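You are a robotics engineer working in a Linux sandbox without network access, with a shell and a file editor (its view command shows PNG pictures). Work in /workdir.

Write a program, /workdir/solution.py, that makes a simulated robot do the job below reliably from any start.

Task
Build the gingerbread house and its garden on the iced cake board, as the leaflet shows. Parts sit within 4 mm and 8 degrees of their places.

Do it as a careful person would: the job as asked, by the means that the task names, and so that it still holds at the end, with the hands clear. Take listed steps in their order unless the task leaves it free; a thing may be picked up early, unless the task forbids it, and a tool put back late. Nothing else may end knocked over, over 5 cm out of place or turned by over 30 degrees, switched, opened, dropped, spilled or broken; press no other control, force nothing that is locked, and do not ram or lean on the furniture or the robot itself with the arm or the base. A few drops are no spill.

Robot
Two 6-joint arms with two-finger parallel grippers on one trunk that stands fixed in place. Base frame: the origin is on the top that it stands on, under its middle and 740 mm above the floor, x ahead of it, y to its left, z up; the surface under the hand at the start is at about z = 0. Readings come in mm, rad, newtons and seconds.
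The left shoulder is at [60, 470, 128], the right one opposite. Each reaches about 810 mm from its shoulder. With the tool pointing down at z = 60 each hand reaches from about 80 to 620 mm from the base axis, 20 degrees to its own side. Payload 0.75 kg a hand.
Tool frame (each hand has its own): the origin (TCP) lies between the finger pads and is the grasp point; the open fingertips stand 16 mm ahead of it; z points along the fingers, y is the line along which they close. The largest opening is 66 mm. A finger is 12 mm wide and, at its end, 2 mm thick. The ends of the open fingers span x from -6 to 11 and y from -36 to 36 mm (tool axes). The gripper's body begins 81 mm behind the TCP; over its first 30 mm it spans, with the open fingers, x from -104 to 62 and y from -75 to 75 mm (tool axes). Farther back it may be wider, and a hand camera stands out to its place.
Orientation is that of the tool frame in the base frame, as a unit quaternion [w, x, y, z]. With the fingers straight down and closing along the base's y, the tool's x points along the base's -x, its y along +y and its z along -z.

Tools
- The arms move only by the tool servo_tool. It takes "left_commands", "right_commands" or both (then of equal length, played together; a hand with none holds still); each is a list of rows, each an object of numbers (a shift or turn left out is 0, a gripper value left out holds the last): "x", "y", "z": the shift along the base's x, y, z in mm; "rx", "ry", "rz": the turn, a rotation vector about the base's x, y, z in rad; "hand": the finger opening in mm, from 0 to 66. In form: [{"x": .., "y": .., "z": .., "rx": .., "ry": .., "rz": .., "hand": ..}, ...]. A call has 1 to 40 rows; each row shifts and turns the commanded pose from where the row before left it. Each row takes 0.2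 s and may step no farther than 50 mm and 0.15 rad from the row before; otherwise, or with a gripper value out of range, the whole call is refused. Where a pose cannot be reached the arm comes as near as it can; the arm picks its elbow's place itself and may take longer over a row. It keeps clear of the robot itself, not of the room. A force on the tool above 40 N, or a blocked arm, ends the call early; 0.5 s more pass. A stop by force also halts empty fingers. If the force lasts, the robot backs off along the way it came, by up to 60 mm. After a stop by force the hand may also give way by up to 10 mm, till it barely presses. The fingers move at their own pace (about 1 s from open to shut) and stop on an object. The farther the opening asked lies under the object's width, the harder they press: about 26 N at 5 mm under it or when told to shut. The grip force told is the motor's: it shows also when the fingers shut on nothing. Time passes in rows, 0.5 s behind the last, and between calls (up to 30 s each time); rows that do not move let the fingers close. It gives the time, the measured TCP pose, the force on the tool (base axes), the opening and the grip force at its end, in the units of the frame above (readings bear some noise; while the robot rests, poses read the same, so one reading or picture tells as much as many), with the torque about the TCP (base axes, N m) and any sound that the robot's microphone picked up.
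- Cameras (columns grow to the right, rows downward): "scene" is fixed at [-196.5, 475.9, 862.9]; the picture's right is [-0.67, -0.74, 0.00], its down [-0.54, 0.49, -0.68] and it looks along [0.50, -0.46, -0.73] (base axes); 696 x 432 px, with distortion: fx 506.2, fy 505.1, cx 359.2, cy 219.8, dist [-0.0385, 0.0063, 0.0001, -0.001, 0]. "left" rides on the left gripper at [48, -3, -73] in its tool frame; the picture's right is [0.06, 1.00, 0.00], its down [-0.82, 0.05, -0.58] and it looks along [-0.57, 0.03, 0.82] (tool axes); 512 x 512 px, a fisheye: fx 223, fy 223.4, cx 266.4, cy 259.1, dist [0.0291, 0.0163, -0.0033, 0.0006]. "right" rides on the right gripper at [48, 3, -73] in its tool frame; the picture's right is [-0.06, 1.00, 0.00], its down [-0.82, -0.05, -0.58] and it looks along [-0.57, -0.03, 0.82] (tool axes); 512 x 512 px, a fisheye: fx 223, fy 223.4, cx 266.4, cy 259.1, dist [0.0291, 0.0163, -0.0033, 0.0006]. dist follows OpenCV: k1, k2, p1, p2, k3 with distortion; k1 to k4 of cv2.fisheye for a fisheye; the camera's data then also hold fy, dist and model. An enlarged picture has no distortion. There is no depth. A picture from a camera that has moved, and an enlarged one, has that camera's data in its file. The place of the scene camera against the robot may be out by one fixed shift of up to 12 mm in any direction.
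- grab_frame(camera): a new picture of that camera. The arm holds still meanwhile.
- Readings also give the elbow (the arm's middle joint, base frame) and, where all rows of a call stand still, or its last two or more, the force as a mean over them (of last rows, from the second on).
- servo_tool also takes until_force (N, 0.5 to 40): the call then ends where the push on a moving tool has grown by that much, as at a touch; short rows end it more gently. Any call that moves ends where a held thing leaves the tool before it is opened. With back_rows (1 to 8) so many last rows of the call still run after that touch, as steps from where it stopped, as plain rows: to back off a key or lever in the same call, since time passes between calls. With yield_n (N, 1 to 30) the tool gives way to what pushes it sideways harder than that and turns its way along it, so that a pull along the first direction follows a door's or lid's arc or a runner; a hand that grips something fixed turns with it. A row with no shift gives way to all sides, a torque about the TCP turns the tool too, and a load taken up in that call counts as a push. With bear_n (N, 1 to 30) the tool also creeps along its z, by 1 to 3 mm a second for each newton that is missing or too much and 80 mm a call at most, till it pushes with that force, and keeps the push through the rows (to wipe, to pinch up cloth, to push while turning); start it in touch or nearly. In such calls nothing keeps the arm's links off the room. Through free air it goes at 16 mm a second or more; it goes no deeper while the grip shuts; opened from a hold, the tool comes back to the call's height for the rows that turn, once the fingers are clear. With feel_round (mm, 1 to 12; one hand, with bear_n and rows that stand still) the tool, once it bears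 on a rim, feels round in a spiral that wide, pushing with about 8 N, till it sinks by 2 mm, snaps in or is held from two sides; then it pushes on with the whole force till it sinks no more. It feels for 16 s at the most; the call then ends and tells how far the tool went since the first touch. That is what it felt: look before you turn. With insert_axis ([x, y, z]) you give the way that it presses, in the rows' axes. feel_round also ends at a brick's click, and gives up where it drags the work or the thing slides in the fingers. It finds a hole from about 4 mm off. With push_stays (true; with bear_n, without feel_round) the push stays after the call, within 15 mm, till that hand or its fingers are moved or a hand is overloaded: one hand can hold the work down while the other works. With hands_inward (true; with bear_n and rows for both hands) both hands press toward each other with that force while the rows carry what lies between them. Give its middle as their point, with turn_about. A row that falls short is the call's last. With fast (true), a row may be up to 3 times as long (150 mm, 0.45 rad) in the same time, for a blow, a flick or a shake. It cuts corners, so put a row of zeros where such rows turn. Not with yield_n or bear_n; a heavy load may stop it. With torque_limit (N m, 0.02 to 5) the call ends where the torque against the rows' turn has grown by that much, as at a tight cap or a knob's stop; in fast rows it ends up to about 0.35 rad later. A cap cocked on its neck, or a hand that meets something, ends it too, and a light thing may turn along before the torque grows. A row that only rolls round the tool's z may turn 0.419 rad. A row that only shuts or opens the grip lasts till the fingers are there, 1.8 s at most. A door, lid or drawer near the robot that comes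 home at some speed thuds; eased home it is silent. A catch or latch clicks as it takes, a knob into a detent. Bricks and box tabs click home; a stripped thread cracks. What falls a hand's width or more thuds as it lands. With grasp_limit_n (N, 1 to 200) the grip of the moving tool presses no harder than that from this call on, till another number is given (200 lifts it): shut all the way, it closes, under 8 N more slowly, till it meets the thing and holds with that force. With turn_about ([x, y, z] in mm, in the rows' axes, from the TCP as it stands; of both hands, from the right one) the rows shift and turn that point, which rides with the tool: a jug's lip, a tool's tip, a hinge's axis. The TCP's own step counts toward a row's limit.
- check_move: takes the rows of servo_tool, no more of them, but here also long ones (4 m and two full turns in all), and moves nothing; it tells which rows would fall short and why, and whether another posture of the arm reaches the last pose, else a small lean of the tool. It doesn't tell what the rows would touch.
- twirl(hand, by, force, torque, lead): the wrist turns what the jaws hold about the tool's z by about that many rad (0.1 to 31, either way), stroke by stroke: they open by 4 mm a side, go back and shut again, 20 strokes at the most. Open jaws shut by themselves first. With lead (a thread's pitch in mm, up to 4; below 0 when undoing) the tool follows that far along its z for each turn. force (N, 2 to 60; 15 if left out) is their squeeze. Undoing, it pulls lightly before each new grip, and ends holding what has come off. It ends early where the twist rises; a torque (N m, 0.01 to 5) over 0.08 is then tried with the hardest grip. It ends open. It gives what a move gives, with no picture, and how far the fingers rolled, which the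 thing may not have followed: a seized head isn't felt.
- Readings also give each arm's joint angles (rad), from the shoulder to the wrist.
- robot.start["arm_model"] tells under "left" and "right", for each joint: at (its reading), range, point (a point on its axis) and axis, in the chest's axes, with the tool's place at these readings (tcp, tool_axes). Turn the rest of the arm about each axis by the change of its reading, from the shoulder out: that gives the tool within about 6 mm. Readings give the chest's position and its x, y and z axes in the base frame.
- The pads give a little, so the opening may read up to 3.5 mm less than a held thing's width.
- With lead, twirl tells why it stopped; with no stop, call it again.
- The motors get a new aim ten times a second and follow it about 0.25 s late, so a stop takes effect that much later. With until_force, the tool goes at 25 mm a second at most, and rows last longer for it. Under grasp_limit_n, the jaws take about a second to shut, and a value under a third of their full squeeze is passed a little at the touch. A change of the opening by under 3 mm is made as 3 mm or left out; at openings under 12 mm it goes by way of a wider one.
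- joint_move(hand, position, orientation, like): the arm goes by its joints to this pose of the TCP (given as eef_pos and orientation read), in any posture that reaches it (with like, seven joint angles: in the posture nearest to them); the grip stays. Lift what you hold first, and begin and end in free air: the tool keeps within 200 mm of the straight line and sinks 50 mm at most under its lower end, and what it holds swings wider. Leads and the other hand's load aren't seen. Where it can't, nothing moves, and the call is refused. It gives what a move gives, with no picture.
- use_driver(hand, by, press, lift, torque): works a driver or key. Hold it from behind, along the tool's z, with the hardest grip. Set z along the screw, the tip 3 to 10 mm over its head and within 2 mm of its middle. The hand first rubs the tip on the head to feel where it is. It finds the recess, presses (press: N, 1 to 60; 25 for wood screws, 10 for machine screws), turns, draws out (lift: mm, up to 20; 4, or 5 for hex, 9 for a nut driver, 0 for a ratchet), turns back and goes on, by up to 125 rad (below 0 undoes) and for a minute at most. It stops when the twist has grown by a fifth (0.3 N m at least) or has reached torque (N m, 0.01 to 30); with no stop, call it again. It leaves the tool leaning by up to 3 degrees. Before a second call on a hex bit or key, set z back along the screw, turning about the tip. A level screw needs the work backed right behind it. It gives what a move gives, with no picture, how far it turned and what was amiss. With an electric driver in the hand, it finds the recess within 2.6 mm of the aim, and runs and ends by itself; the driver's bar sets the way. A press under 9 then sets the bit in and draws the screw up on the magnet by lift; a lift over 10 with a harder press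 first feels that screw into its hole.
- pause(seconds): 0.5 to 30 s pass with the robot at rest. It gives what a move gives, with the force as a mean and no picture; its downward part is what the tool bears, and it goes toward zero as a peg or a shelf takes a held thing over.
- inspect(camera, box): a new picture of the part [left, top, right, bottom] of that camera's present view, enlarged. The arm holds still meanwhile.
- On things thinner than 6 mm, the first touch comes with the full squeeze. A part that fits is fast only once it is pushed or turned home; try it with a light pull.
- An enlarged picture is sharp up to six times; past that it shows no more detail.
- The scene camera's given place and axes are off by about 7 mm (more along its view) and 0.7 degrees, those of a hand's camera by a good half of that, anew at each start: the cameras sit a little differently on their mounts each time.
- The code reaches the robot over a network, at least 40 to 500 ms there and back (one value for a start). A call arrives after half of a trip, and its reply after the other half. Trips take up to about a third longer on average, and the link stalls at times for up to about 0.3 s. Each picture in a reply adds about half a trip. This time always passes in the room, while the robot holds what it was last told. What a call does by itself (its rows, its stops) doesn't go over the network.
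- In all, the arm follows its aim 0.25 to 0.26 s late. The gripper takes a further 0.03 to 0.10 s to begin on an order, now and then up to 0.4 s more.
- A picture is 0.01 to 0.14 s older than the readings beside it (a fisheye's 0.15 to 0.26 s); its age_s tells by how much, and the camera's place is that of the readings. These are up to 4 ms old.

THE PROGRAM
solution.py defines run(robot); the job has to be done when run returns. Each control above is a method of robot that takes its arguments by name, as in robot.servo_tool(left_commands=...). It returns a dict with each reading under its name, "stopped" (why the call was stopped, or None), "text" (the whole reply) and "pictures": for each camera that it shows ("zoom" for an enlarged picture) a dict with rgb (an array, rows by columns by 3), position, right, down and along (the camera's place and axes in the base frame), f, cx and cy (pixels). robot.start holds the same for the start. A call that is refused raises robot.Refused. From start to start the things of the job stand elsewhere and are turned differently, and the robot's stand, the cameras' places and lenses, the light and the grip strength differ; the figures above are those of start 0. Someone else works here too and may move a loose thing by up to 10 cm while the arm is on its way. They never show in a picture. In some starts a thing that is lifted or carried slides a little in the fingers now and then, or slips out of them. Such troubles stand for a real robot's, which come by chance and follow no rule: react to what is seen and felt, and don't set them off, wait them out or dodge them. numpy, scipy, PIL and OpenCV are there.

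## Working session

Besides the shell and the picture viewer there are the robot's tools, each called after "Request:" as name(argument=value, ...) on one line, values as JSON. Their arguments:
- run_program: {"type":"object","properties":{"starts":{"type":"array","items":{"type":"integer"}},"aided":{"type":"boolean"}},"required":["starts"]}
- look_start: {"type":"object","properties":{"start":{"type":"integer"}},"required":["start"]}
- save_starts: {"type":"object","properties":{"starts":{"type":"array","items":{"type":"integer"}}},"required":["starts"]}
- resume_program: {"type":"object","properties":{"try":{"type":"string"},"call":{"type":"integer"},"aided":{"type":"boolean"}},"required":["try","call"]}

Start 0 reads:
clock: 0.0
left_eef_pos: [396.3, 469.4, 270.7]
left_orientation: [-0.005, 0.0, 1.0, 0.001]
left_ft_force: [-0.5, -0.2, 0.2]
left_wrist_torque: [0.01, -0.01, -0.02]
left_width: 66.1
left_grasp_force: 0.0
left_joint angles: [0.003, -0.061, 0.0, 1.501, -0.002, 1.714, 0.002]
left_elbow: [101.0, 469.9, 431.0]
right_eef_pos: [335.1, -403.3, 276.0]
right_orientation: [-0.004, 0.0, 1.0, -0.002]
right_ft_force: [0.7, 0.7, -0.4]
right_wrist_torque: [-0.05, -0.05, -0.03]
right_width: 66.1
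right_grasp_force: 0.0
right_joint angles: [0.239, -0.237, 0.0, 1.667, -0.002, 1.719, 0.239]
right_elbow: [48.1, -473.1, 434.1]
chest position: [-0.1, 0.0, 128.0]
chest axes: [[1.0, 0.0, 0.0], [0.0, 1.0, 0.0], [0.0, 0.0, 1.0]]
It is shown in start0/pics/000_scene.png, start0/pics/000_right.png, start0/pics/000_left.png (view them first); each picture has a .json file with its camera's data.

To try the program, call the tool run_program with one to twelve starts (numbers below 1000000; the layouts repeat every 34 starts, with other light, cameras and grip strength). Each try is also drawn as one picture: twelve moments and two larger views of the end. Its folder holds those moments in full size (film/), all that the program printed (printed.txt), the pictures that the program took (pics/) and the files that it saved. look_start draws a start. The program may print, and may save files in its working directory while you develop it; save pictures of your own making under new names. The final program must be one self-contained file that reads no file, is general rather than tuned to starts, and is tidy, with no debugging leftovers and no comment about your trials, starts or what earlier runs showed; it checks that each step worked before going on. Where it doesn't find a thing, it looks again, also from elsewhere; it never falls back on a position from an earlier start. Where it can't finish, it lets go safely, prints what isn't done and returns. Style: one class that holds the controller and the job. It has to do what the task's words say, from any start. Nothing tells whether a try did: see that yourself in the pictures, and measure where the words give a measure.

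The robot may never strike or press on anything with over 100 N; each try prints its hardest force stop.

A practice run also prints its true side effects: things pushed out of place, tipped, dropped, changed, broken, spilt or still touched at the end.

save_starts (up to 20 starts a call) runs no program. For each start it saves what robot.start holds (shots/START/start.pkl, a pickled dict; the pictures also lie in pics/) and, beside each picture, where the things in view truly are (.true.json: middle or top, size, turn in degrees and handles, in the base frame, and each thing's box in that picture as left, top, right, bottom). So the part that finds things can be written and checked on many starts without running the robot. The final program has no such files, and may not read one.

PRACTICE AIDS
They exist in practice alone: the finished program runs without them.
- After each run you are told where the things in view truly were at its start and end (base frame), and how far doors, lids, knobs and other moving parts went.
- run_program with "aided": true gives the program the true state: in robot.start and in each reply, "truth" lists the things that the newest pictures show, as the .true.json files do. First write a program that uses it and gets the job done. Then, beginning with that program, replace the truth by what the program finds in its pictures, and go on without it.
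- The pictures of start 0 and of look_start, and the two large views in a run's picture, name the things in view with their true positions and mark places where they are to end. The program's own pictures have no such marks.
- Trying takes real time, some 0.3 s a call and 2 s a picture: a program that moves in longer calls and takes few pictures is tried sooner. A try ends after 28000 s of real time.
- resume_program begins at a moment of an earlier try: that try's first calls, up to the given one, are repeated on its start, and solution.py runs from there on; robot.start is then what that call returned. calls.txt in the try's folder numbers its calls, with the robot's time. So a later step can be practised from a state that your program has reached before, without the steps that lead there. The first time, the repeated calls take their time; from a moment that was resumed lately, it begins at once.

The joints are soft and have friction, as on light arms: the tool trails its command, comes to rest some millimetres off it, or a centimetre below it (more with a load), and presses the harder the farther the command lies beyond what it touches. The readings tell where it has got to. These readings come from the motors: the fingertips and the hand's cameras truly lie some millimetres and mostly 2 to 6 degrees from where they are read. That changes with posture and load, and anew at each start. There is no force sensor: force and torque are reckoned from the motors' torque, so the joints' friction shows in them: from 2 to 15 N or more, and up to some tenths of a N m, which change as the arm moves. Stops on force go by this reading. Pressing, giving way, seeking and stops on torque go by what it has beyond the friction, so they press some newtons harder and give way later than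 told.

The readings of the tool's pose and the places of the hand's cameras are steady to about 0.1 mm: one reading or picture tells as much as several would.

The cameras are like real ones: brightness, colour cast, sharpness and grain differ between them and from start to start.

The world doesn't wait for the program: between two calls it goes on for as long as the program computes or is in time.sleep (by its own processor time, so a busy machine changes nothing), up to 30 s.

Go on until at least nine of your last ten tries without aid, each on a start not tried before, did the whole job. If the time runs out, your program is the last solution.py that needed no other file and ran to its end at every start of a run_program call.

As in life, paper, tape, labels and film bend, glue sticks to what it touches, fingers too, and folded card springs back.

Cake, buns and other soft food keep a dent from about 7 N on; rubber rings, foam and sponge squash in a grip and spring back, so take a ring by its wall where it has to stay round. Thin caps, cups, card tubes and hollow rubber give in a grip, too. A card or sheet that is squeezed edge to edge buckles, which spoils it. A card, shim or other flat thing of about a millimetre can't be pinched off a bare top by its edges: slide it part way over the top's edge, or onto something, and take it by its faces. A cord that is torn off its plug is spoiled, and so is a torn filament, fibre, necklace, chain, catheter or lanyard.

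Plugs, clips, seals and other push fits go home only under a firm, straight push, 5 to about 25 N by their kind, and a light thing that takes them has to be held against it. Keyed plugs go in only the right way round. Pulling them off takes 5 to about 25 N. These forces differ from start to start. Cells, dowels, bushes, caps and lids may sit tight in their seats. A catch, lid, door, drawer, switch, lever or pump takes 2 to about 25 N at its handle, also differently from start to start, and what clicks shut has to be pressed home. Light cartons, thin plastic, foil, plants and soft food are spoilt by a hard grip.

```bash
cd /workdir; ls -laR . | head -50; cat start0/pics/*.json; nproc; free -g; python3 -c "import cv2, numpy, scipy; print(cv2.__version__, numpy.__version__, scipy.__version__)"
```

```text
.:
total 16
drwxr-xr-x  4 agent agent 4096 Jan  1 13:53 .
drwxr-xr-x 22 root  root  4096 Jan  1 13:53 ..
drwxr-xr-x  2 agent agent 4096 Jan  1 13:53 pics
drwxr-xr-x  3 agent agent 4096 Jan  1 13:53 start0

./pics:
total 8
drwxr-xr-x 2 agent agent 4096 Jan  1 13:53 .
drwxr-xr-x 4 agent agent 4096 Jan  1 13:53 ..

./start0:
total 12
drwxr-xr-x 3 agent agent 4096 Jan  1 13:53 .
drwxr-xr-x 4 agent agent 4096 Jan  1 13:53 ..
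drwxr-xr-x 2 agent agent 4096 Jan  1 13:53 pics

./start0/pics:
total 1172
drwxr-xr-x 2 agent agent   4096 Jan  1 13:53 .
drwxr-xr-x 3 agent agent   4096 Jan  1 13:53 ..
-rw-r--r-- 1 agent agent    270 Jan  1  1970 000_left.json
-rw-r--r-- 1 agent agent 359325 Jan  1  1970 000_left.png
-rw-r--r-- 1 agent agent    272 Jan  1  1970 000_right.json
-rw-r--r-- 1 agent agent 319188 Jan  1  1970 000_right.png
-rw-r--r-- 1 agent agent    275 Jan  1  1970 000_scene.json
-rw-r--r-- 1 agent agent 498291 Jan  1  1970 000_scene.png
{"position": [349.9, 465.8, 344.8], "right": [-0.0604, 0.9982, 0.0031], "down": [0.8223, 0.0479, 0.567], "along": [0.5658, 0.0367, -0.8237], "f": 223.0, "cx": 266.4, "cy": 259.1, "fy": 223.4, "dist": [0.0291, 0.0163, -0.0033, 0.0006], "model": "fisheye", "age_s": 0.209}{"position": [288.0, -400.3, 349.8], "right": [0.0605, 0.9982, -0.0024], "down": [0.8202, -0.0483, 0.57], "along": [0.5687, -0.0364, -0.8217], "f": 223.0, "cx": 266.4, "cy": 259.1, "fy": 223.4, "dist": [0.0291, 0.0163, -0.0033, 0.0006], "model": "fisheye", "age_s": 0.173}{"position": [-196.5, 475.9, 862.9], "right": [-0.6742, -0.7385, 0.0], "down": [-0.5393, 0.4923, -0.6832], "along": [0.5046, -0.4606, -0.7302], "f": 506.2, "cx": 359.2, "cy": 219.8, "fy": 505.1, "dist": [-0.0385, 0.0063, 0.0001, -0.001, 0], "model": "radial", "age_s": 0.048}2
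               total        used        free      shared  buff/cache   available
Mem:               3           0           3           0           0           3
Swap:              0           0           0
4.12.0 2.3.5 1.16.1
```

View /workdir/start0/pics/000_scene.png

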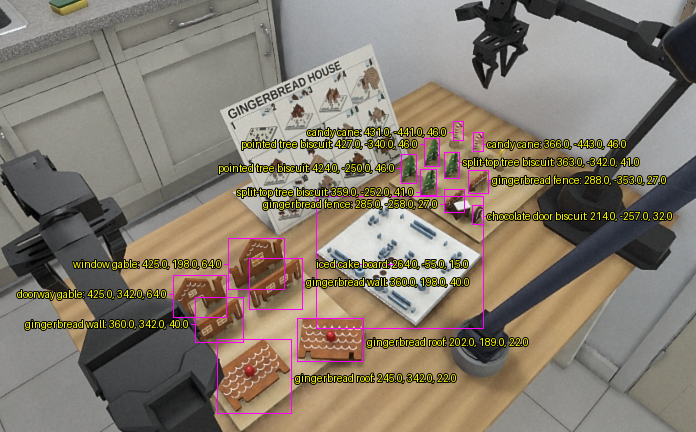

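View /workdir/start0/pics/000_right.png

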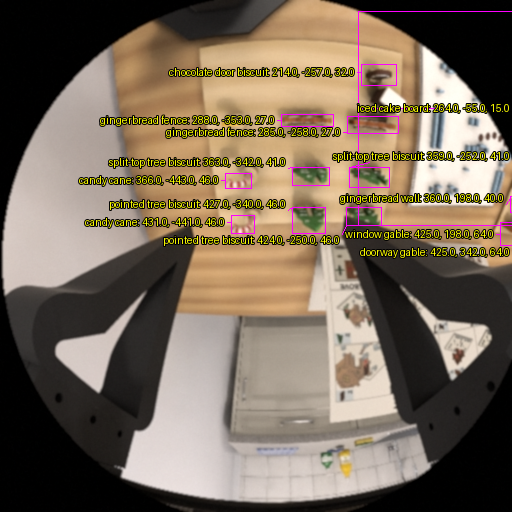

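View /workdir/start0/pics/000_left.png

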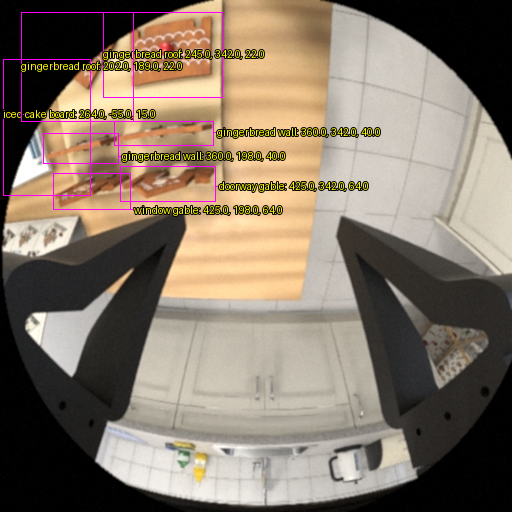

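Request:
save_starts(starts=[0,1,2,3,4,5,6,7,8,9,10,11,12,13,14,15,16,17,18,19])

```text
shots/0: start.pkl, pics/000_scene.true.json, pics/000_right.true.json, pics/000_left.true.json
shots/1: start.pkl, pics/000_scene.true.json, pics/000_right.true.json, pics/000_left.true.json
shots/2: start.pkl, pics/000_scene.true.json, pics/000_right.true.json, pics/000_left.true.json
shots/3: start.pkl, pics/000_scene.true.json, pics/000_right.true.json, pics/000_left.true.json
shots/4: start.pkl, pics/000_scene.true.json, pics/000_right.true.json, pics/000_left.true.json
shots/5: start.pkl, pics/000_scene.true.json, pics/000_right.true.json, pics/000_left.true.json
shots/6: start.pkl, pics/000_scene.true.json, pics/000_right.true.json, pics/000_left.true.json
shots/7: start.pkl, pics/000_scene.true.json, pics/000_right.true.json, pics/000_left.true.json
shots/8: start.pkl, pics/000_scene.true.json, pics/000_right.true.json, pics/000_left.true.json
shots/9: start.pkl, pics/000_scene.true.json, pics/000_right.true.json, pics/000_left.true.json
shots/10: start.pkl, pics/000_scene.true.json, pics/000_right.true.json, pics/000_left.true.json
shots/11: start.pkl, pics/000_scene.true.json, pics/000_right.true.json, pics/000_left.true.json
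shots/12: start.pkl, pics/000_scene.true.json, pics/000_right.true.json, pics/000_left.true.json
shots/13: start.pkl, pics/000_scene.true.json, pics/000_right.true.json, pics/000_left.true.json
shots/14: start.pkl, pics/000_scene.true.json, pics/000_right.true.json, pics/000_left.true.json
shots/15: start.pkl, pics/000_scene.true.json, pics/000_right.true.json, pics/000_left.true.json
shots/16: start.pkl, pics/000_scene.true.json, pics/000_right.true.json, pics/000_left.true.json
shots/17: start.pkl, pics/000_scene.true.json, pics/000_right.true.json, pics/000_left.true.json
shots/18: start.pkl, pics/000_scene.true.json, pics/000_right.true.json, pics/000_left.true.json
shots/19: start.pkl, pics/000_scene.true.json, pics/000_right.true.json, pics/000_left.true.json
```

Request:
look_start(start=1)

```text
clock: 0.0
left_eef_pos: [289.8, 14.0, 212.4]
left_orientation: [-0.003, 0.001, 1.0, 0.006]
left_ft_force: [-0.5, -2.0, 1.6]
left_wrist_torque: [0.08, 0.02, 0.02]
left_width: 66.0
left_grasp_force: 0.1
left_joint angles: [1.105, 0.621, 0.0, 0.698, 0.0, 1.836, 1.101]
left_elbow: [160.2, 271.1, 337.0]
right_eef_pos: [312.0, -279.1, 310.5]
right_orientation: [-0.003, 0.0, 1.0, -0.003]
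right_ft_force: [-0.8, -0.7, -0.5]
right_wrist_torque: [0.0, 0.03, 0.0]
right_width: 66.0
right_grasp_force: 0.1
right_joint angles: [0.649, -0.105, 0.0, 1.414, 0.0, 1.841, 0.648]
right_elbow: [82.2, -453.0, 432.9]
chest position: [-0.1, 0.0, 128.0]
chest axes: [[1.0, 0.0, 0.0], [0.0, 1.0, 0.0], [0.0, 0.0, 1.0]]
pictures: runs/002_start1/pics/000_scene.png, runs/002_start1/pics/000_right.png, runs/002_start1/pics/000_left.png
```

```bash
cd /workdir; cat shots/0/pics/000_scene.true.json; echo; ls shots/0/pics; python3 -c "
import pickle
s=pickle.load(open('shots/0/start.pkl','rb'))
for k,v in s.items():
    if k=='pictures':
        for c,p in v.items(): print(c,{a:(b if a!='rgb' else b.shape) for a,b in p.items()})
    else: print(k,':',v)
"
```

```text
{"time_s": 0.0, "things": [{"name": "iced cake board", "centre": [264.0, -55.0, 15.0], "size": [276.0, 236.0, 30.0], "yaw": -174.0, "tilt": 0, "foot_top_z": [0.0, 30.0], "box": [316, 196, 483, 328]}, {"name": "doorway gable", "centre": [425.0, 342.0, 64.0], "size": [129.0, 7.0, 108.0], "yaw": -90.0, "tilt": 0, "foot_top_z": [10.0, 118.0], "box": [173, 275, 226, 317]}, {"name": "gingerbread wall", "centre": [360.0, 342.0, 40.0], "size": [116.0, 7.0, 60.0], "yaw": -90.0, "tilt": 0, "foot_top_z": [10.0, 70.0], "box": [195, 297, 243, 342]}, {"name": "gingerbread roof", "centre": [245.0, 342.0, 22.0], "size": [116.0, 84.0, 24.0], "yaw": -90.0, "tilt": 0, "foot_top_z": [10.0, 35.0], "box": [217, 339, 291, 413]}, {"name": "window gable", "centre": [425.0, 198.0, 64.0], "size": [129.0, 7.0, 108.0], "yaw": -90.0, "tilt": 0, "foot_top_z": [10.0, 118.0], "box": [228, 238, 284, 289]}, {"name": "gingerbread wall", "centre": [360.0, 198.0, 40.0], "size": [116.0, 7.0, 60.0], "yaw": -90.0, "tilt": 0, "foot_top_z": [10.0, 70.0], "box":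 [249, 258, 302, 309]}, {"name": "gingerbread roof", "centre": [202.0, 189.0, 22.0], "size": [116.0, 84.0, 24.0], "yaw": -134.0, "tilt": 0, "foot_top_z": [10.0, 35.0], "box": [297, 318, 363, 361]}, {"name": "split-top tree biscuit", "centre": [359.0, -252.0, 41.0], "size": [54.0, 7.0, 62.0], "yaw": -88.0, "tilt": 0, "foot_top_z": [10.0, 72.0], "box": [420, 169, 436, 195]}, {"name": "pointed tree biscuit", "centre": [424.0, -250.0, 46.0], "size": [54.0, 7.0, 72.0], "yaw": -88.0, "tilt": 0, "foot_top_z": [10.0, 82.0], "box": [401, 154, 416, 183]}, {"name": "gingerbread fence", "centre": [285.0, -258.0, 27.0], "size": [64.0, 7.0, 34.0], "yaw": -88.0, "tilt": 0, "foot_top_z": [10.0, 44.0], "box": [444, 189, 464, 212]}, {"name": "candy cane", "centre": [366.0, -443.0, 46.0], "size": [32.0, 8.0, 72.0], "yaw": -88.0, "tilt": 2, "foot_top_z": [9.0, 83.0], "box": [473, 132, 483, 151]}, {"name": "split-top tree biscuit", "centre": [363.0, -342.0, 41.0], "size": [54.0, 7.0, 62.0], "yaw": -88.0, "tilt": 0, "foot_top_z": [10.0, 72.0], "box": [444, 152, 459, 178]}, {"name": "pointed tree biscuit", "centre": [427.0, -340.0, 46.0], "size": [54.0, 7.0, 72.0], "yaw": -88.0, "tilt": 0, "foot_top_z": [10.0, 82.0], "box": [424, 138, 439, 166]}, {"name": "gingerbread fence", "centre": [288.0, -353.0, 27.0], "size": [64.0, 7.0, 34.0], "yaw": -88.0, "tilt": 0, "foot_top_z": [10.0, 44.0], "box": [468, 170, 488, 193]}, {"name": "candy cane", "centre": [431.0, -441.0, 46.0], "size": [32.0, 8.0, 72.0], "yaw": -88.0, "tilt": 2, "foot_top_z": [9.0, 83.0], "box": [453, 121, 463, 140]}, {"name": "chocolate door biscuit", "centre": [214.0, -257.0, 32.0], "size": [24.0, 7.0, 44.0], "yaw": -88.0, "tilt": 0, "foot_top_z": [10.0, 54.0], "box": [472, 205, 483, 224]}]}
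000_left.json
000_left.png
000_left.true.json
000_right.json
000_right.png
000_right.true.json
000_scene.json
000_scene.png
000_scene.true.json
stopped : None
text : clock: 0.0
left_eef_pos: [396.3, 469.4, 270.7]
left_orientation: [-0.005, 0.0, 1.0, 0.001]
left_ft_force: [-0.5, -0.2, 0.2]
left_wrist_torque: [0.01, -0.01, -0.02]
left_width: 66.1
left_grasp_force: 0.0
left_joint angles: [0.003, -0.061, 0.0, 1.501, -0.002, 1.714, 0.002]
left_elbow: [101.0, 469.9, 431.0]
right_eef_pos: [335.1, -403.3, 276.0]
right_orientation: [-0.004, 0.0, 1.0, -0.002]
right_ft_force: [0.7, 0.7, -0.4]
right_wrist_torque: [-0.05, -0.05, -0.03]
right_width: 66.1
right_grasp_force: 0.0
right_joint angles: [0.239, -0.237, 0.0, 1.667, -0.002, 1.719, 0.239]
right_elbow: [48.1, -473.1, 434.1]
chest position: [-0.1, 0.0, 128.0]
chest axes: [[1.0, 0.0, 0.0], [0.0, 1.0, 0.0], [0.0, 0.0, 1.0]]
clock : 0.0
left_eef_pos : [396.3, 469.4, 270.7]
left_orientation : [-0.005, 0.0, 1.0, 0.001]
left_ft_force : [-0.5, -0.2, 0.2]
left_wrist_torque : [0.01, -0.01, -0.02]
left_width : 66.1
left_grasp_force : 0.0
left_joint angles : [0.003, -0.061, 0.0, 1.501, -0.002, 1.714, 0.002]
left_elbow : [101.0, 469.9, 431.0]
right_eef_pos : [335.1, -403.3, 276.0]
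right_orientation : [-0.004, 0.0, 1.0, -0.002]
right_ft_force : [0.7, 0.7, -0.4]
right_wrist_torque : [-0.05, -0.05, -0.03]
right_width : 66.1
right_grasp_force : 0.0
right_joint angles : [0.239, -0.237, 0.0, 1.667, -0.002, 1.719, 0.239]
right_elbow : [48.1, -473.1, 434.1]
chest position : [-0.1, 0.0, 128.0]
chest axes : [[1.0, 0.0, 0.0], [0.0, 1.0, 0.0], [0.0, 0.0, 1.0]]
scene {'position': array([-196.5,  475.9,  862.9]), 'right': array([-0.6742, -0.7385,  0.    ]), 'down': array([-0.5393,  0.4923, -0.6832]), 'along': array([ 0.5046, -0.4606, -0.7302]), 'f': 506.2, 'cx': 359.2, 'cy': 219.8, 'fy': 505.1, 'dist': array([-0.0385,  0.0063,  0.0001, -0.001 ,  0.    ]), 'model': 'radial', 'age_s': 0.048, 'rgb': (432, 696, 3)}
right {'position': array([ 288. , -400.3,  349.8]), 'right': array([ 0.0605,  0.9982, -0.0024]), 'down': array([ 0.8202, -0.0483,  0.57  ]), 'along': array([ 0.5687, -0.0364, -0.8217]), 'f': 223.0, 'cx': 266.4, 'cy': 259.1, 'fy': 223.4, 'dist': array([ 0.0291,  0.0163, -0.0033,  0.0006]), 'model': 'fisheye', 'age_s': 0.173, 'rgb': (512, 512, 3)}
left {'position': array([349.9, 465.8, 344.8]), 'right': array([-0.0604,  0.9982,  0.0031]), 'down': array([0.8223, 0.0479, 0.567 ]), 'along': array([ 0.5658,  0.0367, -0.8237]), 'f': 223.0, 'cx': 266.4, 'cy': 259.1, 'fy': 223.4, 'dist': array([ 0.0291,  0.0163, -0.0033,  0.0006]), 'model': 'fisheye', 'age_s': 0.209, 'rgb': (512, 512, 3)}
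arm_model : {'left': {'at': [0.00279, -0.06126, 0.0, 1.50029, -0.00157, 1.71356, 0.00192], 'range': [[-3.05433, 3.05433], [-1.81514, 1.22173], [0.0, 0.0], [0.03491, 3.10669], [-3.05433, 3.05433], [-1.8326, 2.19911], [-3.05433, 3.05433]], 'point': [[60.0, 470.0, -48.0], [60.0, 470.0, 0.0], [60.0, 470.0, 0.0], [101.1, 469.9, 303.1], [299.3, 469.3, 329.4], [398.4, 469.1, 342.6], [397.3, 469.2, 237.8]], 'axis': [[0.0, 0.0, -1.0], [0.0028, 1.0, 0.0], [0.0, 0.0, 0.0], [0.0028, 1.0, 0.0], [-0.9913, 0.0028, -0.1315], [0.0026, 1.0, 0.0015], [0.0108, -0.0015, 0.9999]], 'slides': [False, False, False, False, False, False, False], 'tcp': [396.4, 469.4, 142.8], 'tool_axes': [[-1.0, -0.0001, 0.01], [-0.0001, 1.0, 0.0015], [-0.01, 0.0015, -0.9999]]}, 'right': {'at': [0.23911, -0.23684, 0.0, 1.66627, -0.0014, 1.71967, 0.23859], 'range': [[-3.05433, 3.05433], [-1.81514, 1.22173], [0.0, 0.0], [0.03491, 3.10669], [-3.05433, 3.05433], [-1.8326, 2.19911], [-3.05433, 3.05433]], 'point': [[60.0, -470.0, -48.0], [60.0, -470.0, 0.0], [60.0, -470.0, 0.0], [47.9, -473.0, 305.6], [240.2, -426.1, 333.8], [336.4, -402.6, 347.9], [335.7, -403.0, 243.1]], 'axis': [[0.0, 0.0, 1.0], [-0.2368, 0.9716, 0.0], [0.0, 0.0, 0.0], [-0.2368, 0.9716, 0.0], [0.9619, 0.2344, 0.1408], [-0.2366, 0.9716, -0.0014], [-0.007, -0.0032, -1.0]], 'slides': [False, False, False, False, False, False, False], 'tcp': [335.1, -403.3, 148.1], 'tool_axes': [[-1.0, 0.0006, 0.0062], [0.0006, 1.0, -0.0032], [-0.0062, -0.0032, -1.0]]}}
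```

View /workdir/runs/002_start1/pics/000_scene.png

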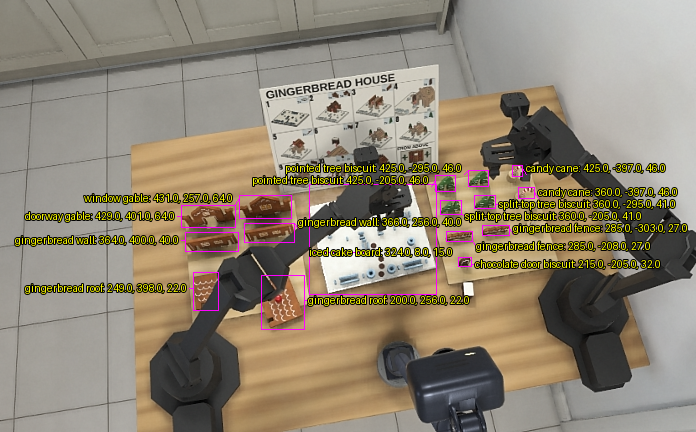

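```bash
cd /workdir; mkdir -p tmp; cat > tmp/montage.py <<'E'
import sys,cv2,numpy as np
def montage(files,cols,out,scale=1.0,labels=None):
    ims=[cv2.imread(f) if isinstance(f,str) else f for f in files]
    if scale!=1: ims=[cv2.resize(i,None,fx=scale,fy=scale,interpolation=cv2.INTER_AREA if scale<1 else cv2.INTER_CUBIC) for i in ims]
    h=max(i.shape[0] for i in ims);w=max(i.shape[1] for i in ims)
    rows=(len(ims)+cols-1)//cols
    M=np.zeros((rows*h,cols*w,3),np.uint8)
    for k,i in enumerate(ims):
        i=i.copy()
        if labels: cv2.putText(i,str(labels[k]),(4,16),0,0.55,(255,0,255),2)
        M[k//cols*h:k//cols*h+i.shape[0],k%cols*w:k%cols*w+i.shape[1]]=i
    cv2.imwrite(out,M)
if __name__=='__main__':
    out=sys.argv[1];cols=int(sys.argv[2]);sc=float(sys.argv[3]);fs=sys.argv[4:]
    montage(fs,cols,out,sc,[f.split('/')[-1][:-4] for f in fs])
E
cd tmp; python3 -c "
from montage import *
montage([f'../shots/{i}/pics/000_scene.png' for i in range(0,9)],3,'m0.png',1,list(range(9)))
montage([f'../shots/{i}/pics/000_scene.png' for i in range(9,18)],3,'m1.png',1,list(range(9,18)))
"
cd ..; python3 -c "
import json,pickle
for i in range(20):
    T={}
    for c in ['scene','left','right']:
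        for t in json.load(open(f'shots/{i}/pics/000_{c}.true.json'))['things']:
            T[(t['name'],tuple(t['centre']))]=t
    s=pickle.load(open(f'shots/{i}/start.pkl','rb'))
    print('---',i,s['pictures']['scene']['position'],s['pictures']['scene']['rgb'].shape,round(s['pictures']['scene']['f']),s['left_eef_pos'],s['right_eef_pos'],s['chest position'],s['arm_model']['left']['point'][1])
    if i<6:
      for k,t in sorted(T.items()): print('  ',t['name'],t['centre'],t['size'],t['yaw'],t['tilt'])
    else: print([ (t['centre'],t['size'],t['yaw']) for t in T.values() if 'board' in t['name']], len(T))
"
```

```text
--- 0 [-196.5  475.9  862.9] (432, 696, 3) 506 [396.3, 469.4, 270.7] [335.1, -403.3, 276.0] [-0.1, 0.0, 128.0] [60.0, 470.0, 0.0]
   candy cane [366.0, -443.0, 46.0] [32.0, 8.0, 72.0] -88.0 2
   candy cane [431.0, -441.0, 46.0] [32.0, 8.0, 72.0] -88.0 2
   chocolate door biscuit [214.0, -257.0, 32.0] [24.0, 7.0, 44.0] -88.0 0
   doorway gable [425.0, 342.0, 64.0] [129.0, 7.0, 108.0] -90.0 0
   gingerbread fence [285.0, -258.0, 27.0] [64.0, 7.0, 34.0] -88.0 0
   gingerbread fence [288.0, -353.0, 27.0] [64.0, 7.0, 34.0] -88.0 0
   gingerbread roof [202.0, 189.0, 22.0] [116.0, 84.0, 24.0] -134.0 0
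   gingerbread roof [245.0, 342.0, 22.0] [116.0, 84.0, 24.0] -90.0 0
   gingerbread wall [360.0, 198.0, 40.0] [116.0, 7.0, 60.0] -90.0 0
   gingerbread wall [360.0, 342.0, 40.0] [116.0, 7.0, 60.0] -90.0 0
   iced cake board [264.0, -55.0, 15.0] [276.0, 236.0, 30.0] -174.0 0
   pointed tree biscuit [424.0, -250.0, 46.0] [54.0, 7.0, 72.0] -88.0 0
   pointed tree biscuit [427.0, -340.0, 46.0] [54.0, 7.0, 72.0] -88.0 0
   split-top tree biscuit [359.0, -252.0, 41.0] [54.0, 7.0, 62.0] -88.0 0
   split-top tree biscuit [363.0, -342.0, 41.0] [54.0, 7.0, 62.0] -88.0 0
   window gable [425.0, 198.0, 64.0] [129.0, 7.0, 108.0] -90.0 0
--- 1 [-161.4  118.5 1360.3] (432, 696, 3) 571 [289.8, 14.0, 212.4] [312.0, -279.1, 310.5] [-0.1, 0.0, 128.0] [60.0, 470.0, 0.0]
   candy cane [360.0, -397.0, 46.0] [32.0, 8.0, 72.0] -90.0 2
   candy cane [425.0, -397.0, 46.0] [32.0, 8.0, 72.0] -90.0 2
   chocolate door biscuit [215.0, -205.0, 32.0] [24.0, 7.0, 44.0] -90.0 0
   doorway gable [429.0, 401.0, 64.0] [129.0, 7.0, 108.0] -89.0 0
   gingerbread fence [285.0, -303.0, 27.0] [64.0, 7.0, 34.0] -90.0 0
   gingerbread fence [285.0, -208.0, 27.0] [64.0, 7.0, 34.0] -90.0 0
   gingerbread roof [200.0, 256.0, 22.0] [116.0, 84.0, 24.0] -167.0 0
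   gingerbread roof [249.0, 398.0, 22.0] [116.0, 84.0, 24.0] -89.0 0
   gingerbread wall [364.0, 400.0, 40.0] [116.0, 7.0, 60.0] -89.0 0
   gingerbread wall [366.0, 256.0, 40.0] [116.0, 7.0, 60.0] -89.0 0
   iced cake board [324.0, 8.0, 15.0] [276.0, 236.0, 30.0] -86.0 0
   pointed tree biscuit [425.0, -295.0, 46.0] [54.0, 7.0, 72.0] -90.0 0
   pointed tree biscuit [425.0, -205.0, 46.0] [54.0, 7.0, 72.0] -90.0 0
   split-top tree biscuit [360.0, -295.0, 41.0] [54.0, 7.0, 62.0] -90.0 0
   split-top tree biscuit [360.0, -205.0, 41.0] [54.0, 7.0, 62.0] -90.0 0
   window gable [431.0, 257.0, 64.0] [129.0, 7.0, 108.0] -89.0 0
--- 2 [-111.6  316.7 1356.2] (432, 696, 3) 571 [348.6, 66.3, 238.5] [394.0, -393.5, 267.7] [0.2, -0.1, 128.0] [60.0, 470.0, 0.0]
   candy cane [360.0, -397.0, 46.0] [32.0, 8.0, 72.0] -90.0 2
   candy cane [425.0, -397.0, 46.0] [32.0, 8.0, 72.0] -90.0 2
   chocolate door biscuit [215.0, -205.0, 32.0] [24.0, 7.0, 44.0] -90.0 0
   doorway gable [425.0, 392.0, 64.0] [129.0, 7.0, 108.0] -90.0 0
   gingerbread fence [285.0, -303.0, 27.0] [64.0, 7.0, 34.0] -90.0 0
   gingerbread fence [285.0, -208.0, 27.0] [64.0, 7.0, 34.0] -90.0 0
   gingerbread roof [120.0, 271.0, 12.0] [116.0, 84.0, 24.0] -85.0 0
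   gingerbread roof [237.0, 357.0, 22.0] [116.0, 84.0, 24.0] 91.0 0
   gingerbread wall [360.0, 248.0, 40.0] [116.0, 7.0, 60.0] -90.0 0
   gingerbread wall [360.0, 392.0, 40.0] [116.0, 7.0, 60.0] -90.0 0
   iced cake board [263.0, 14.0, 15.0] [276.0, 236.0, 30.0] 86.0 0
   pointed tree biscuit [425.0, -295.0, 46.0] [54.0, 7.0, 72.0] -90.0 0
   pointed tree biscuit [425.0, -205.0, 46.0] [54.0, 7.0, 72.0] -90.0 0
   split-top tree biscuit [360.0, -295.0, 41.0] [54.0, 7.0, 62.0] -90.0 0
   split-top tree biscuit [360.0, -205.0, 41.0] [54.0, 7.0, 62.0] -90.0 0
   window gable [425.0, 248.0, 64.0] [129.0, 7.0, 108.0] -90.0 0
--- 3 [-117.2  312.  1344.8] (432, 696, 3) 571 [348.5, 64.5, 212.0] [363.2, -269.1, 251.3] [-0.1, -0.0, 127.9] [60.0, 470.0, 0.0]
   candy cane [360.0, -397.0, 46.0] [32.0, 8.0, 72.0] -90.0 2
   candy cane [425.0, -397.0, 46.0] [32.0, 8.0, 72.0] -90.0 2
   chocolate door biscuit [215.0, -205.0, 32.0] [24.0, 7.0, 44.0] -90.0 0
   doorway gable [433.0, 395.0, 64.0] [129.0, 7.0, 108.0] -90.0 0
   gingerbread fence [285.0, -303.0, 27.0] [64.0, 7.0, 34.0] -90.0 0
   gingerbread fence [285.0, -208.0, 27.0] [64.0, 7.0, 34.0] -90.0 0
   gingerbread roof [253.0, 397.0, 22.0] [116.0, 84.0, 24.0] -90.0 0
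   gingerbread roof [254.0, 239.0, 22.0] [116.0, 84.0, 24.0] -27.0 0
   gingerbread wall [367.0, 252.0, 40.0] [116.0, 7.0, 60.0] -90.0 0
   gingerbread wall [368.0, 396.0, 40.0] [116.0, 7.0, 60.0] -90.0 0
   iced cake board [302.0, 8.0, 15.0] [276.0, 236.0, 30.0] -86.0 0
   pointed tree biscuit [425.0, -295.0, 46.0] [54.0, 7.0, 72.0] -90.0 0
   pointed tree biscuit [425.0, -205.0, 46.0] [54.0, 7.0, 72.0] -90.0 0
   split-top tree biscuit [360.0, -295.0, 41.0] [54.0, 7.0, 62.0] -90.0 0
   split-top tree biscuit [360.0, -205.0, 41.0] [54.0, 7.0, 62.0] -90.0 0
   window gable [432.0, 251.0, 64.0] [129.0, 7.0, 108.0] -90.0 0
--- 4 [ -67.9  109.8 1384.7] (432, 696, 3) 571 [350.3, 53.8, 211.9] [450.0, -359.7, 214.1] [0.2, -0.2, 127.9] [60.0, 470.0, 0.0]
   candy cane [360.0, -397.0, 46.0] [32.0, 8.0, 72.0] -90.0 2
   candy cane [425.0, -397.0, 46.0] [32.0, 8.0, 72.0] -90.0 2
   chocolate door biscuit [215.0, -205.0, 32.0] [24.0, 7.0, 44.0] -90.0 0
   doorway gable [437.0, 392.0, 64.0] [129.0, 7.0, 108.0] -90.0 0
   gingerbread fence [285.0, -303.0, 27.0] [64.0, 7.0, 34.0] -90.0 0
   gingerbread fence [285.0, -208.0, 27.0] [64.0, 7.0, 34.0] -90.0 0
   gingerbread roof [142.0, 213.0, 18.0] [116.0, 84.0, 24.0] 8.0 6
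   gingerbread roof [272.0, 386.0, 22.0] [116.0, 84.0, 24.0] -84.0 0
   gingerbread wall [372.0, 248.0, 40.0] [116.0, 7.0, 60.0] -90.0 0
   gingerbread wall [372.0, 392.0, 40.0] [116.0, 7.0, 60.0] -90.0 0
   iced cake board [319.0, -1.0, 15.0] [276.0, 236.0, 30.0] -89.0 0
   pointed tree biscuit [425.0, -295.0, 46.0] [54.0, 7.0, 72.0] -90.0 0
   pointed tree biscuit [425.0, -205.0, 46.0] [54.0, 7.0, 72.0] -90.0 0
   split-top tree biscuit [360.0, -295.0, 41.0] [54.0, 7.0, 62.0] -90.0 0
   split-top tree biscuit [360.0, -205.0, 41.0] [54.0, 7.0, 62.0] -90.0 0
   window gable [437.0, 248.0, 64.0] [129.0, 7.0, 108.0] -90.0 0
--- 5 [-430.8  765.7 1491.3] (432, 696, 3) 571 [289.3, 20.2, 212.6] [272.6, -226.8, 325.4] [0.0, -0.0, 127.9] [60.0, 470.0, 0.0]
   candy cane [365.0, -400.0, 46.0] [32.0, 8.0, 72.0] -91.0 2
   candy cane [430.0, -401.0, 46.0] [32.0, 8.0, 72.0] -91.0 2
   chocolate door biscuit [223.0, -207.0, 32.0] [24.0, 7.0, 44.0] -91.0 0
   doorway gable [425.0, 392.0, 64.0] [129.0, 7.0, 108.0] -90.0 0
   gingerbread fence [291.0, -306.0, 27.0] [64.0, 7.0, 34.0] -91.0 0
   gingerbread fence [292.0, -211.0, 27.0] [64.0, 7.0, 34.0] -91.0 0
   gingerbread roof [123.0, 164.0, 17.0] [116.0, 84.0, 24.0] -100.0 6
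   gingerbread roof [209.0, 358.0, 22.0] [116.0, 84.0, 24.0] 144.0 0
   gingerbread wall [360.0, 248.0, 40.0] [116.0, 7.0, 60.0] -90.0 0
   gingerbread wall [360.0, 392.0, 40.0] [116.0, 7.0, 60.0] -90.0 0
   iced cake board [310.0, 10.0, 15.0] [276.0, 236.0, 30.0] -90.0 0
   pointed tree biscuit [432.0, -300.0, 46.0] [54.0, 7.0, 72.0] -91.0 0
   pointed tree biscuit [433.0, -210.0, 46.0] [54.0, 7.0, 72.0] -91.0 0
   split-top tree biscuit [367.0, -299.0, 41.0] [54.0, 7.0, 62.0] -91.0 0
   split-top tree biscuit [368.0, -209.0, 41.0] [54.0, 7.0, 62.0] -91.0 0
   window gable [425.0, 248.0, 64.0] [129.0, 7.0, 108.0] -90.0 0
--- 6 [-561.6 1125.3 1132.9] (432, 696, 3) 571 [353.1, 33.3, 211.5] [306.5, -285.5, 280.7] [0.1, 0.0, 127.9] [60.0, 470.0, 0.0]
[([300.0, 5.0, 15.0], [276.0, 236.0, 30.0], -91.0)] 16
--- 7 [-534.8 1141.7 1171.1] (432, 696, 3) 571 [352.8, 35.6, 212.8] [290.9, -202.6, 298.0] [-0.1, 0.0, 128.1] [60.0, 470.0, 0.0]
[([263.0, 27.0, 15.0], [276.0, 236.0, 30.0], 176.0)] 16
--- 8 [-637.6 1107.9 1028.6] (432, 696, 3) 571 [346.5, 74.8, 212.1] [300.4, -291.7, 316.2] [-0.1, -0.2, 128.0] [60.0, 470.0, 0.0]
[([310.0, 10.0, 15.0], [276.0, 236.0, 30.0], -90.0)] 16
--- 9 [-427.4  858.6 1429.3] (432, 696, 3) 571 [290.2, 4.5, 212.1] [308.7, -282.4, 326.5] [0.1, 0.0, 128.1] [60.0, 470.0, 0.0]
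[([320.0, 0.0, 15.0], [276.0, 236.0, 30.0], -90.0)] 16
--- 10 [-113.   521.8  840.4] (432, 696, 3) 464 [351.4, 45.8, 212.0] [297.4, -294.8, 337.5] [-0.0, 0.0, 128.0] [60.0, 470.0, 0.0]
[([298.0, 0.0, 15.0], [276.0, 236.0, 30.0], -89.0)] 16
--- 11 [-355.6 1228.2 1138.8] (432, 696, 3) 571 [285.1, 56.2, 269.1] [369.6, -257.0, 214.7] [-0.2, 0.0, 128.2] [60.0, 470.0, 0.0]
[([299.0, 18.0, 15.0], [276.0, 236.0, 30.0], -88.0)] 16
--- 12 [-278.9  554.4 1159.5] (432, 696, 3) 571 [352.1, 34.5, 212.5] [394.6, -355.7, 246.4] [-0.0, 0.1, 127.9] [60.0, 470.0, 0.0]
[([310.0, -36.0, 15.0], [276.0, 236.0, 30.0], -92.0)] 16
--- 13 [-124.8  661.9 1226. ] (432, 696, 3) 571 [350.3, 52.1, 213.2] [275.7, -222.2, 316.8] [-0.0, -0.1, 128.0] [60.0, 470.0, 0.0]
[([263.0, 6.0, 15.0], [276.0, 236.0, 30.0], -167.0)] 16
--- 14 [ -67.5 -392.3  920.3] (432, 696, 3) 496 [353.1, 30.5, 211.6] [338.8, -340.3, 247.3] [0.1, 0.1, 128.1] [60.0, 470.0, 0.0]
[([300.0, 4.0, 15.0], [276.0, 236.0, 30.0], -92.0)] 16
--- 15 [-406.6  800.9 1474.8] (432, 696, 3) 571 [352.7, 39.6, 212.3] [408.0, -333.0, 214.4] [0.1, -0.1, 127.9] [60.0, 470.0, 0.0]
[([319.0, 3.0, 15.0], [276.0, 236.0, 30.0], -89.0)] 16
--- 16 [-45.9 569.5 874.4] (432, 696, 3) 447 [290.0, 17.1, 213.6] [338.9, -299.7, 301.0] [0.2, -0.1, 128.1] [60.0, 470.0, 0.0]
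[([274.0, 18.0, 15.0], [276.0, 236.0, 30.0], 5.0)] 16
--- 17 [-68.1 451.1 953.7] (432, 696, 3) 434 [395.8, 469.9, 241.8] [345.6, -343.3, 248.6] [-0.1, -0.0, 128.1] [60.0, 470.0, 0.0]
[([266.0, -40.0, 15.0], [276.0, 236.0, 30.0], -15.0)] 16
--- 18 [-283.6  842.3  965.8] (432, 696, 3) 571 [351.2, 47.9, 211.5] [376.3, -318.7, 259.0] [-0.1, -0.1, 127.9] [60.0, 470.0, 0.0]
[([325.0, 20.0, 15.0], [276.0, 236.0, 30.0], -91.0)] 16
--- 19 [ -66.9 -132.4 1017.4] (432, 696, 3) 571 [289.5, 18.6, 211.9] [293.7, -374.1, 267.6] [-0.1, -0.1, 127.9] [60.0, 470.0, 0.0]
[([313.0, -51.0, 15.0], [276.0, 236.0, 30.0], -90.0)] 16
```

View /workdir/tmp/m0.png

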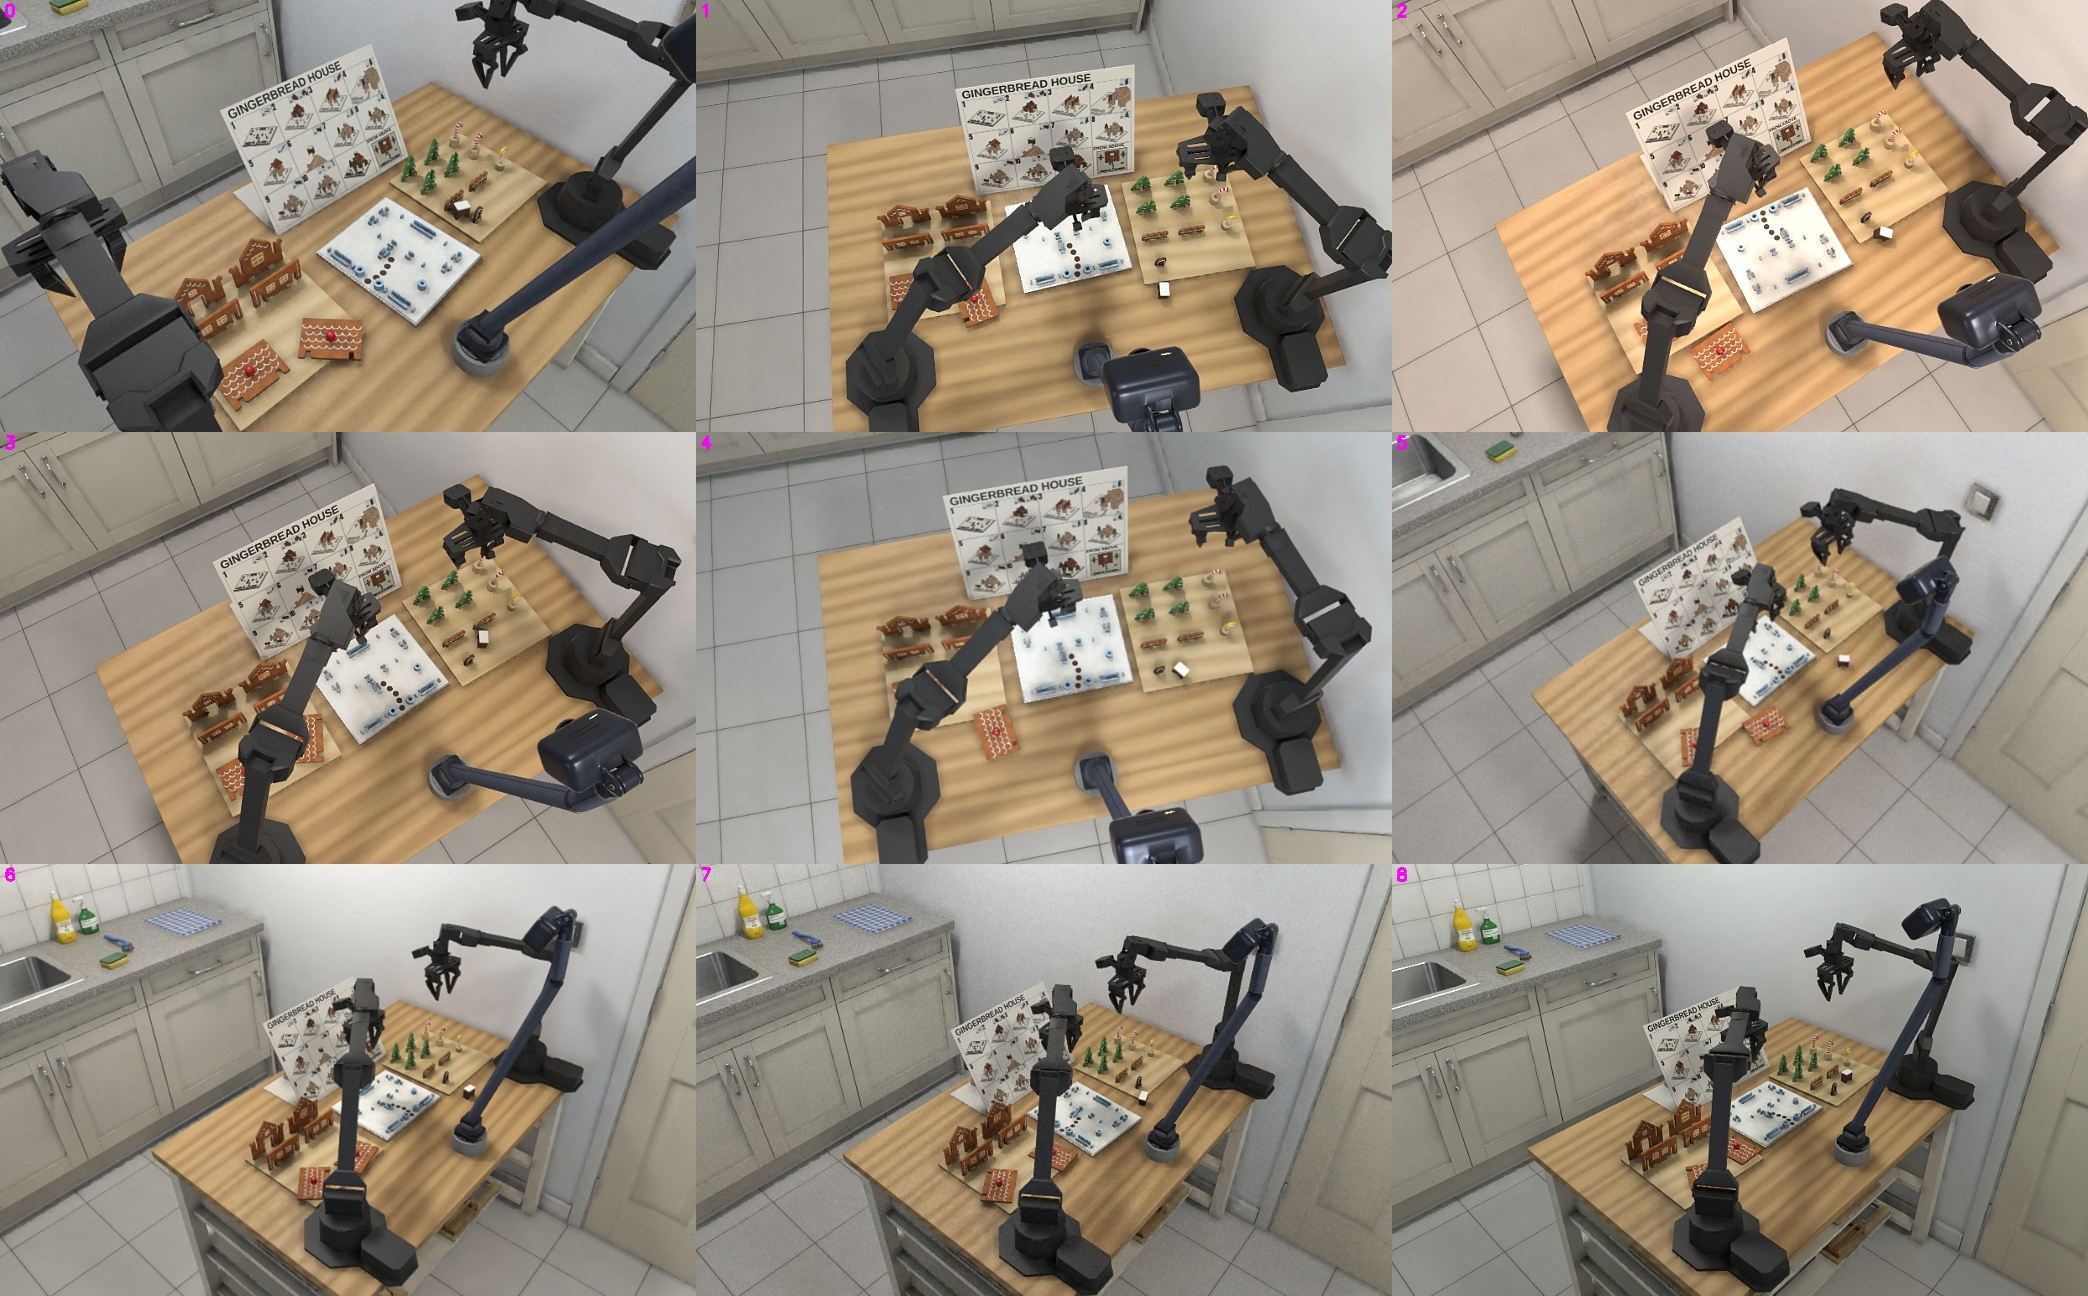

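```bash
cd /workdir; cat > solution.py <<'E'
import numpy as np, json
from scipy.spatial.transform import Rotation as R
def run(robot):
    print(json.dumps(robot.start.get('truth'),indent=0)[:200])
    for box in ([215,40,415,240],[220,85,320,185],[290,50,390,150],[245,140,345,240],[315,100,415,200],[310,190,490,330],[385,110,535,240],[165,230,315,350],[205,305,375,425]):
        r=robot.inspect(camera='scene',box=box)
        print(r['text'])
        print({k:(v if k!='rgb' else v.shape) for k,v in r['pictures']['zoom'].items()})
    r=robot.inspect(camera='right',box=[200,50,420,270])
    print({k:(v if k!='rgb' else v.shape) for k,v in r['pictures']['zoom'].items()})
    r=robot.servo_tool(right_commands=[{'z':10}])
    print(r.keys(), r['text'])
    print(r.get('truth'))
E
```

```text
(no output)
```

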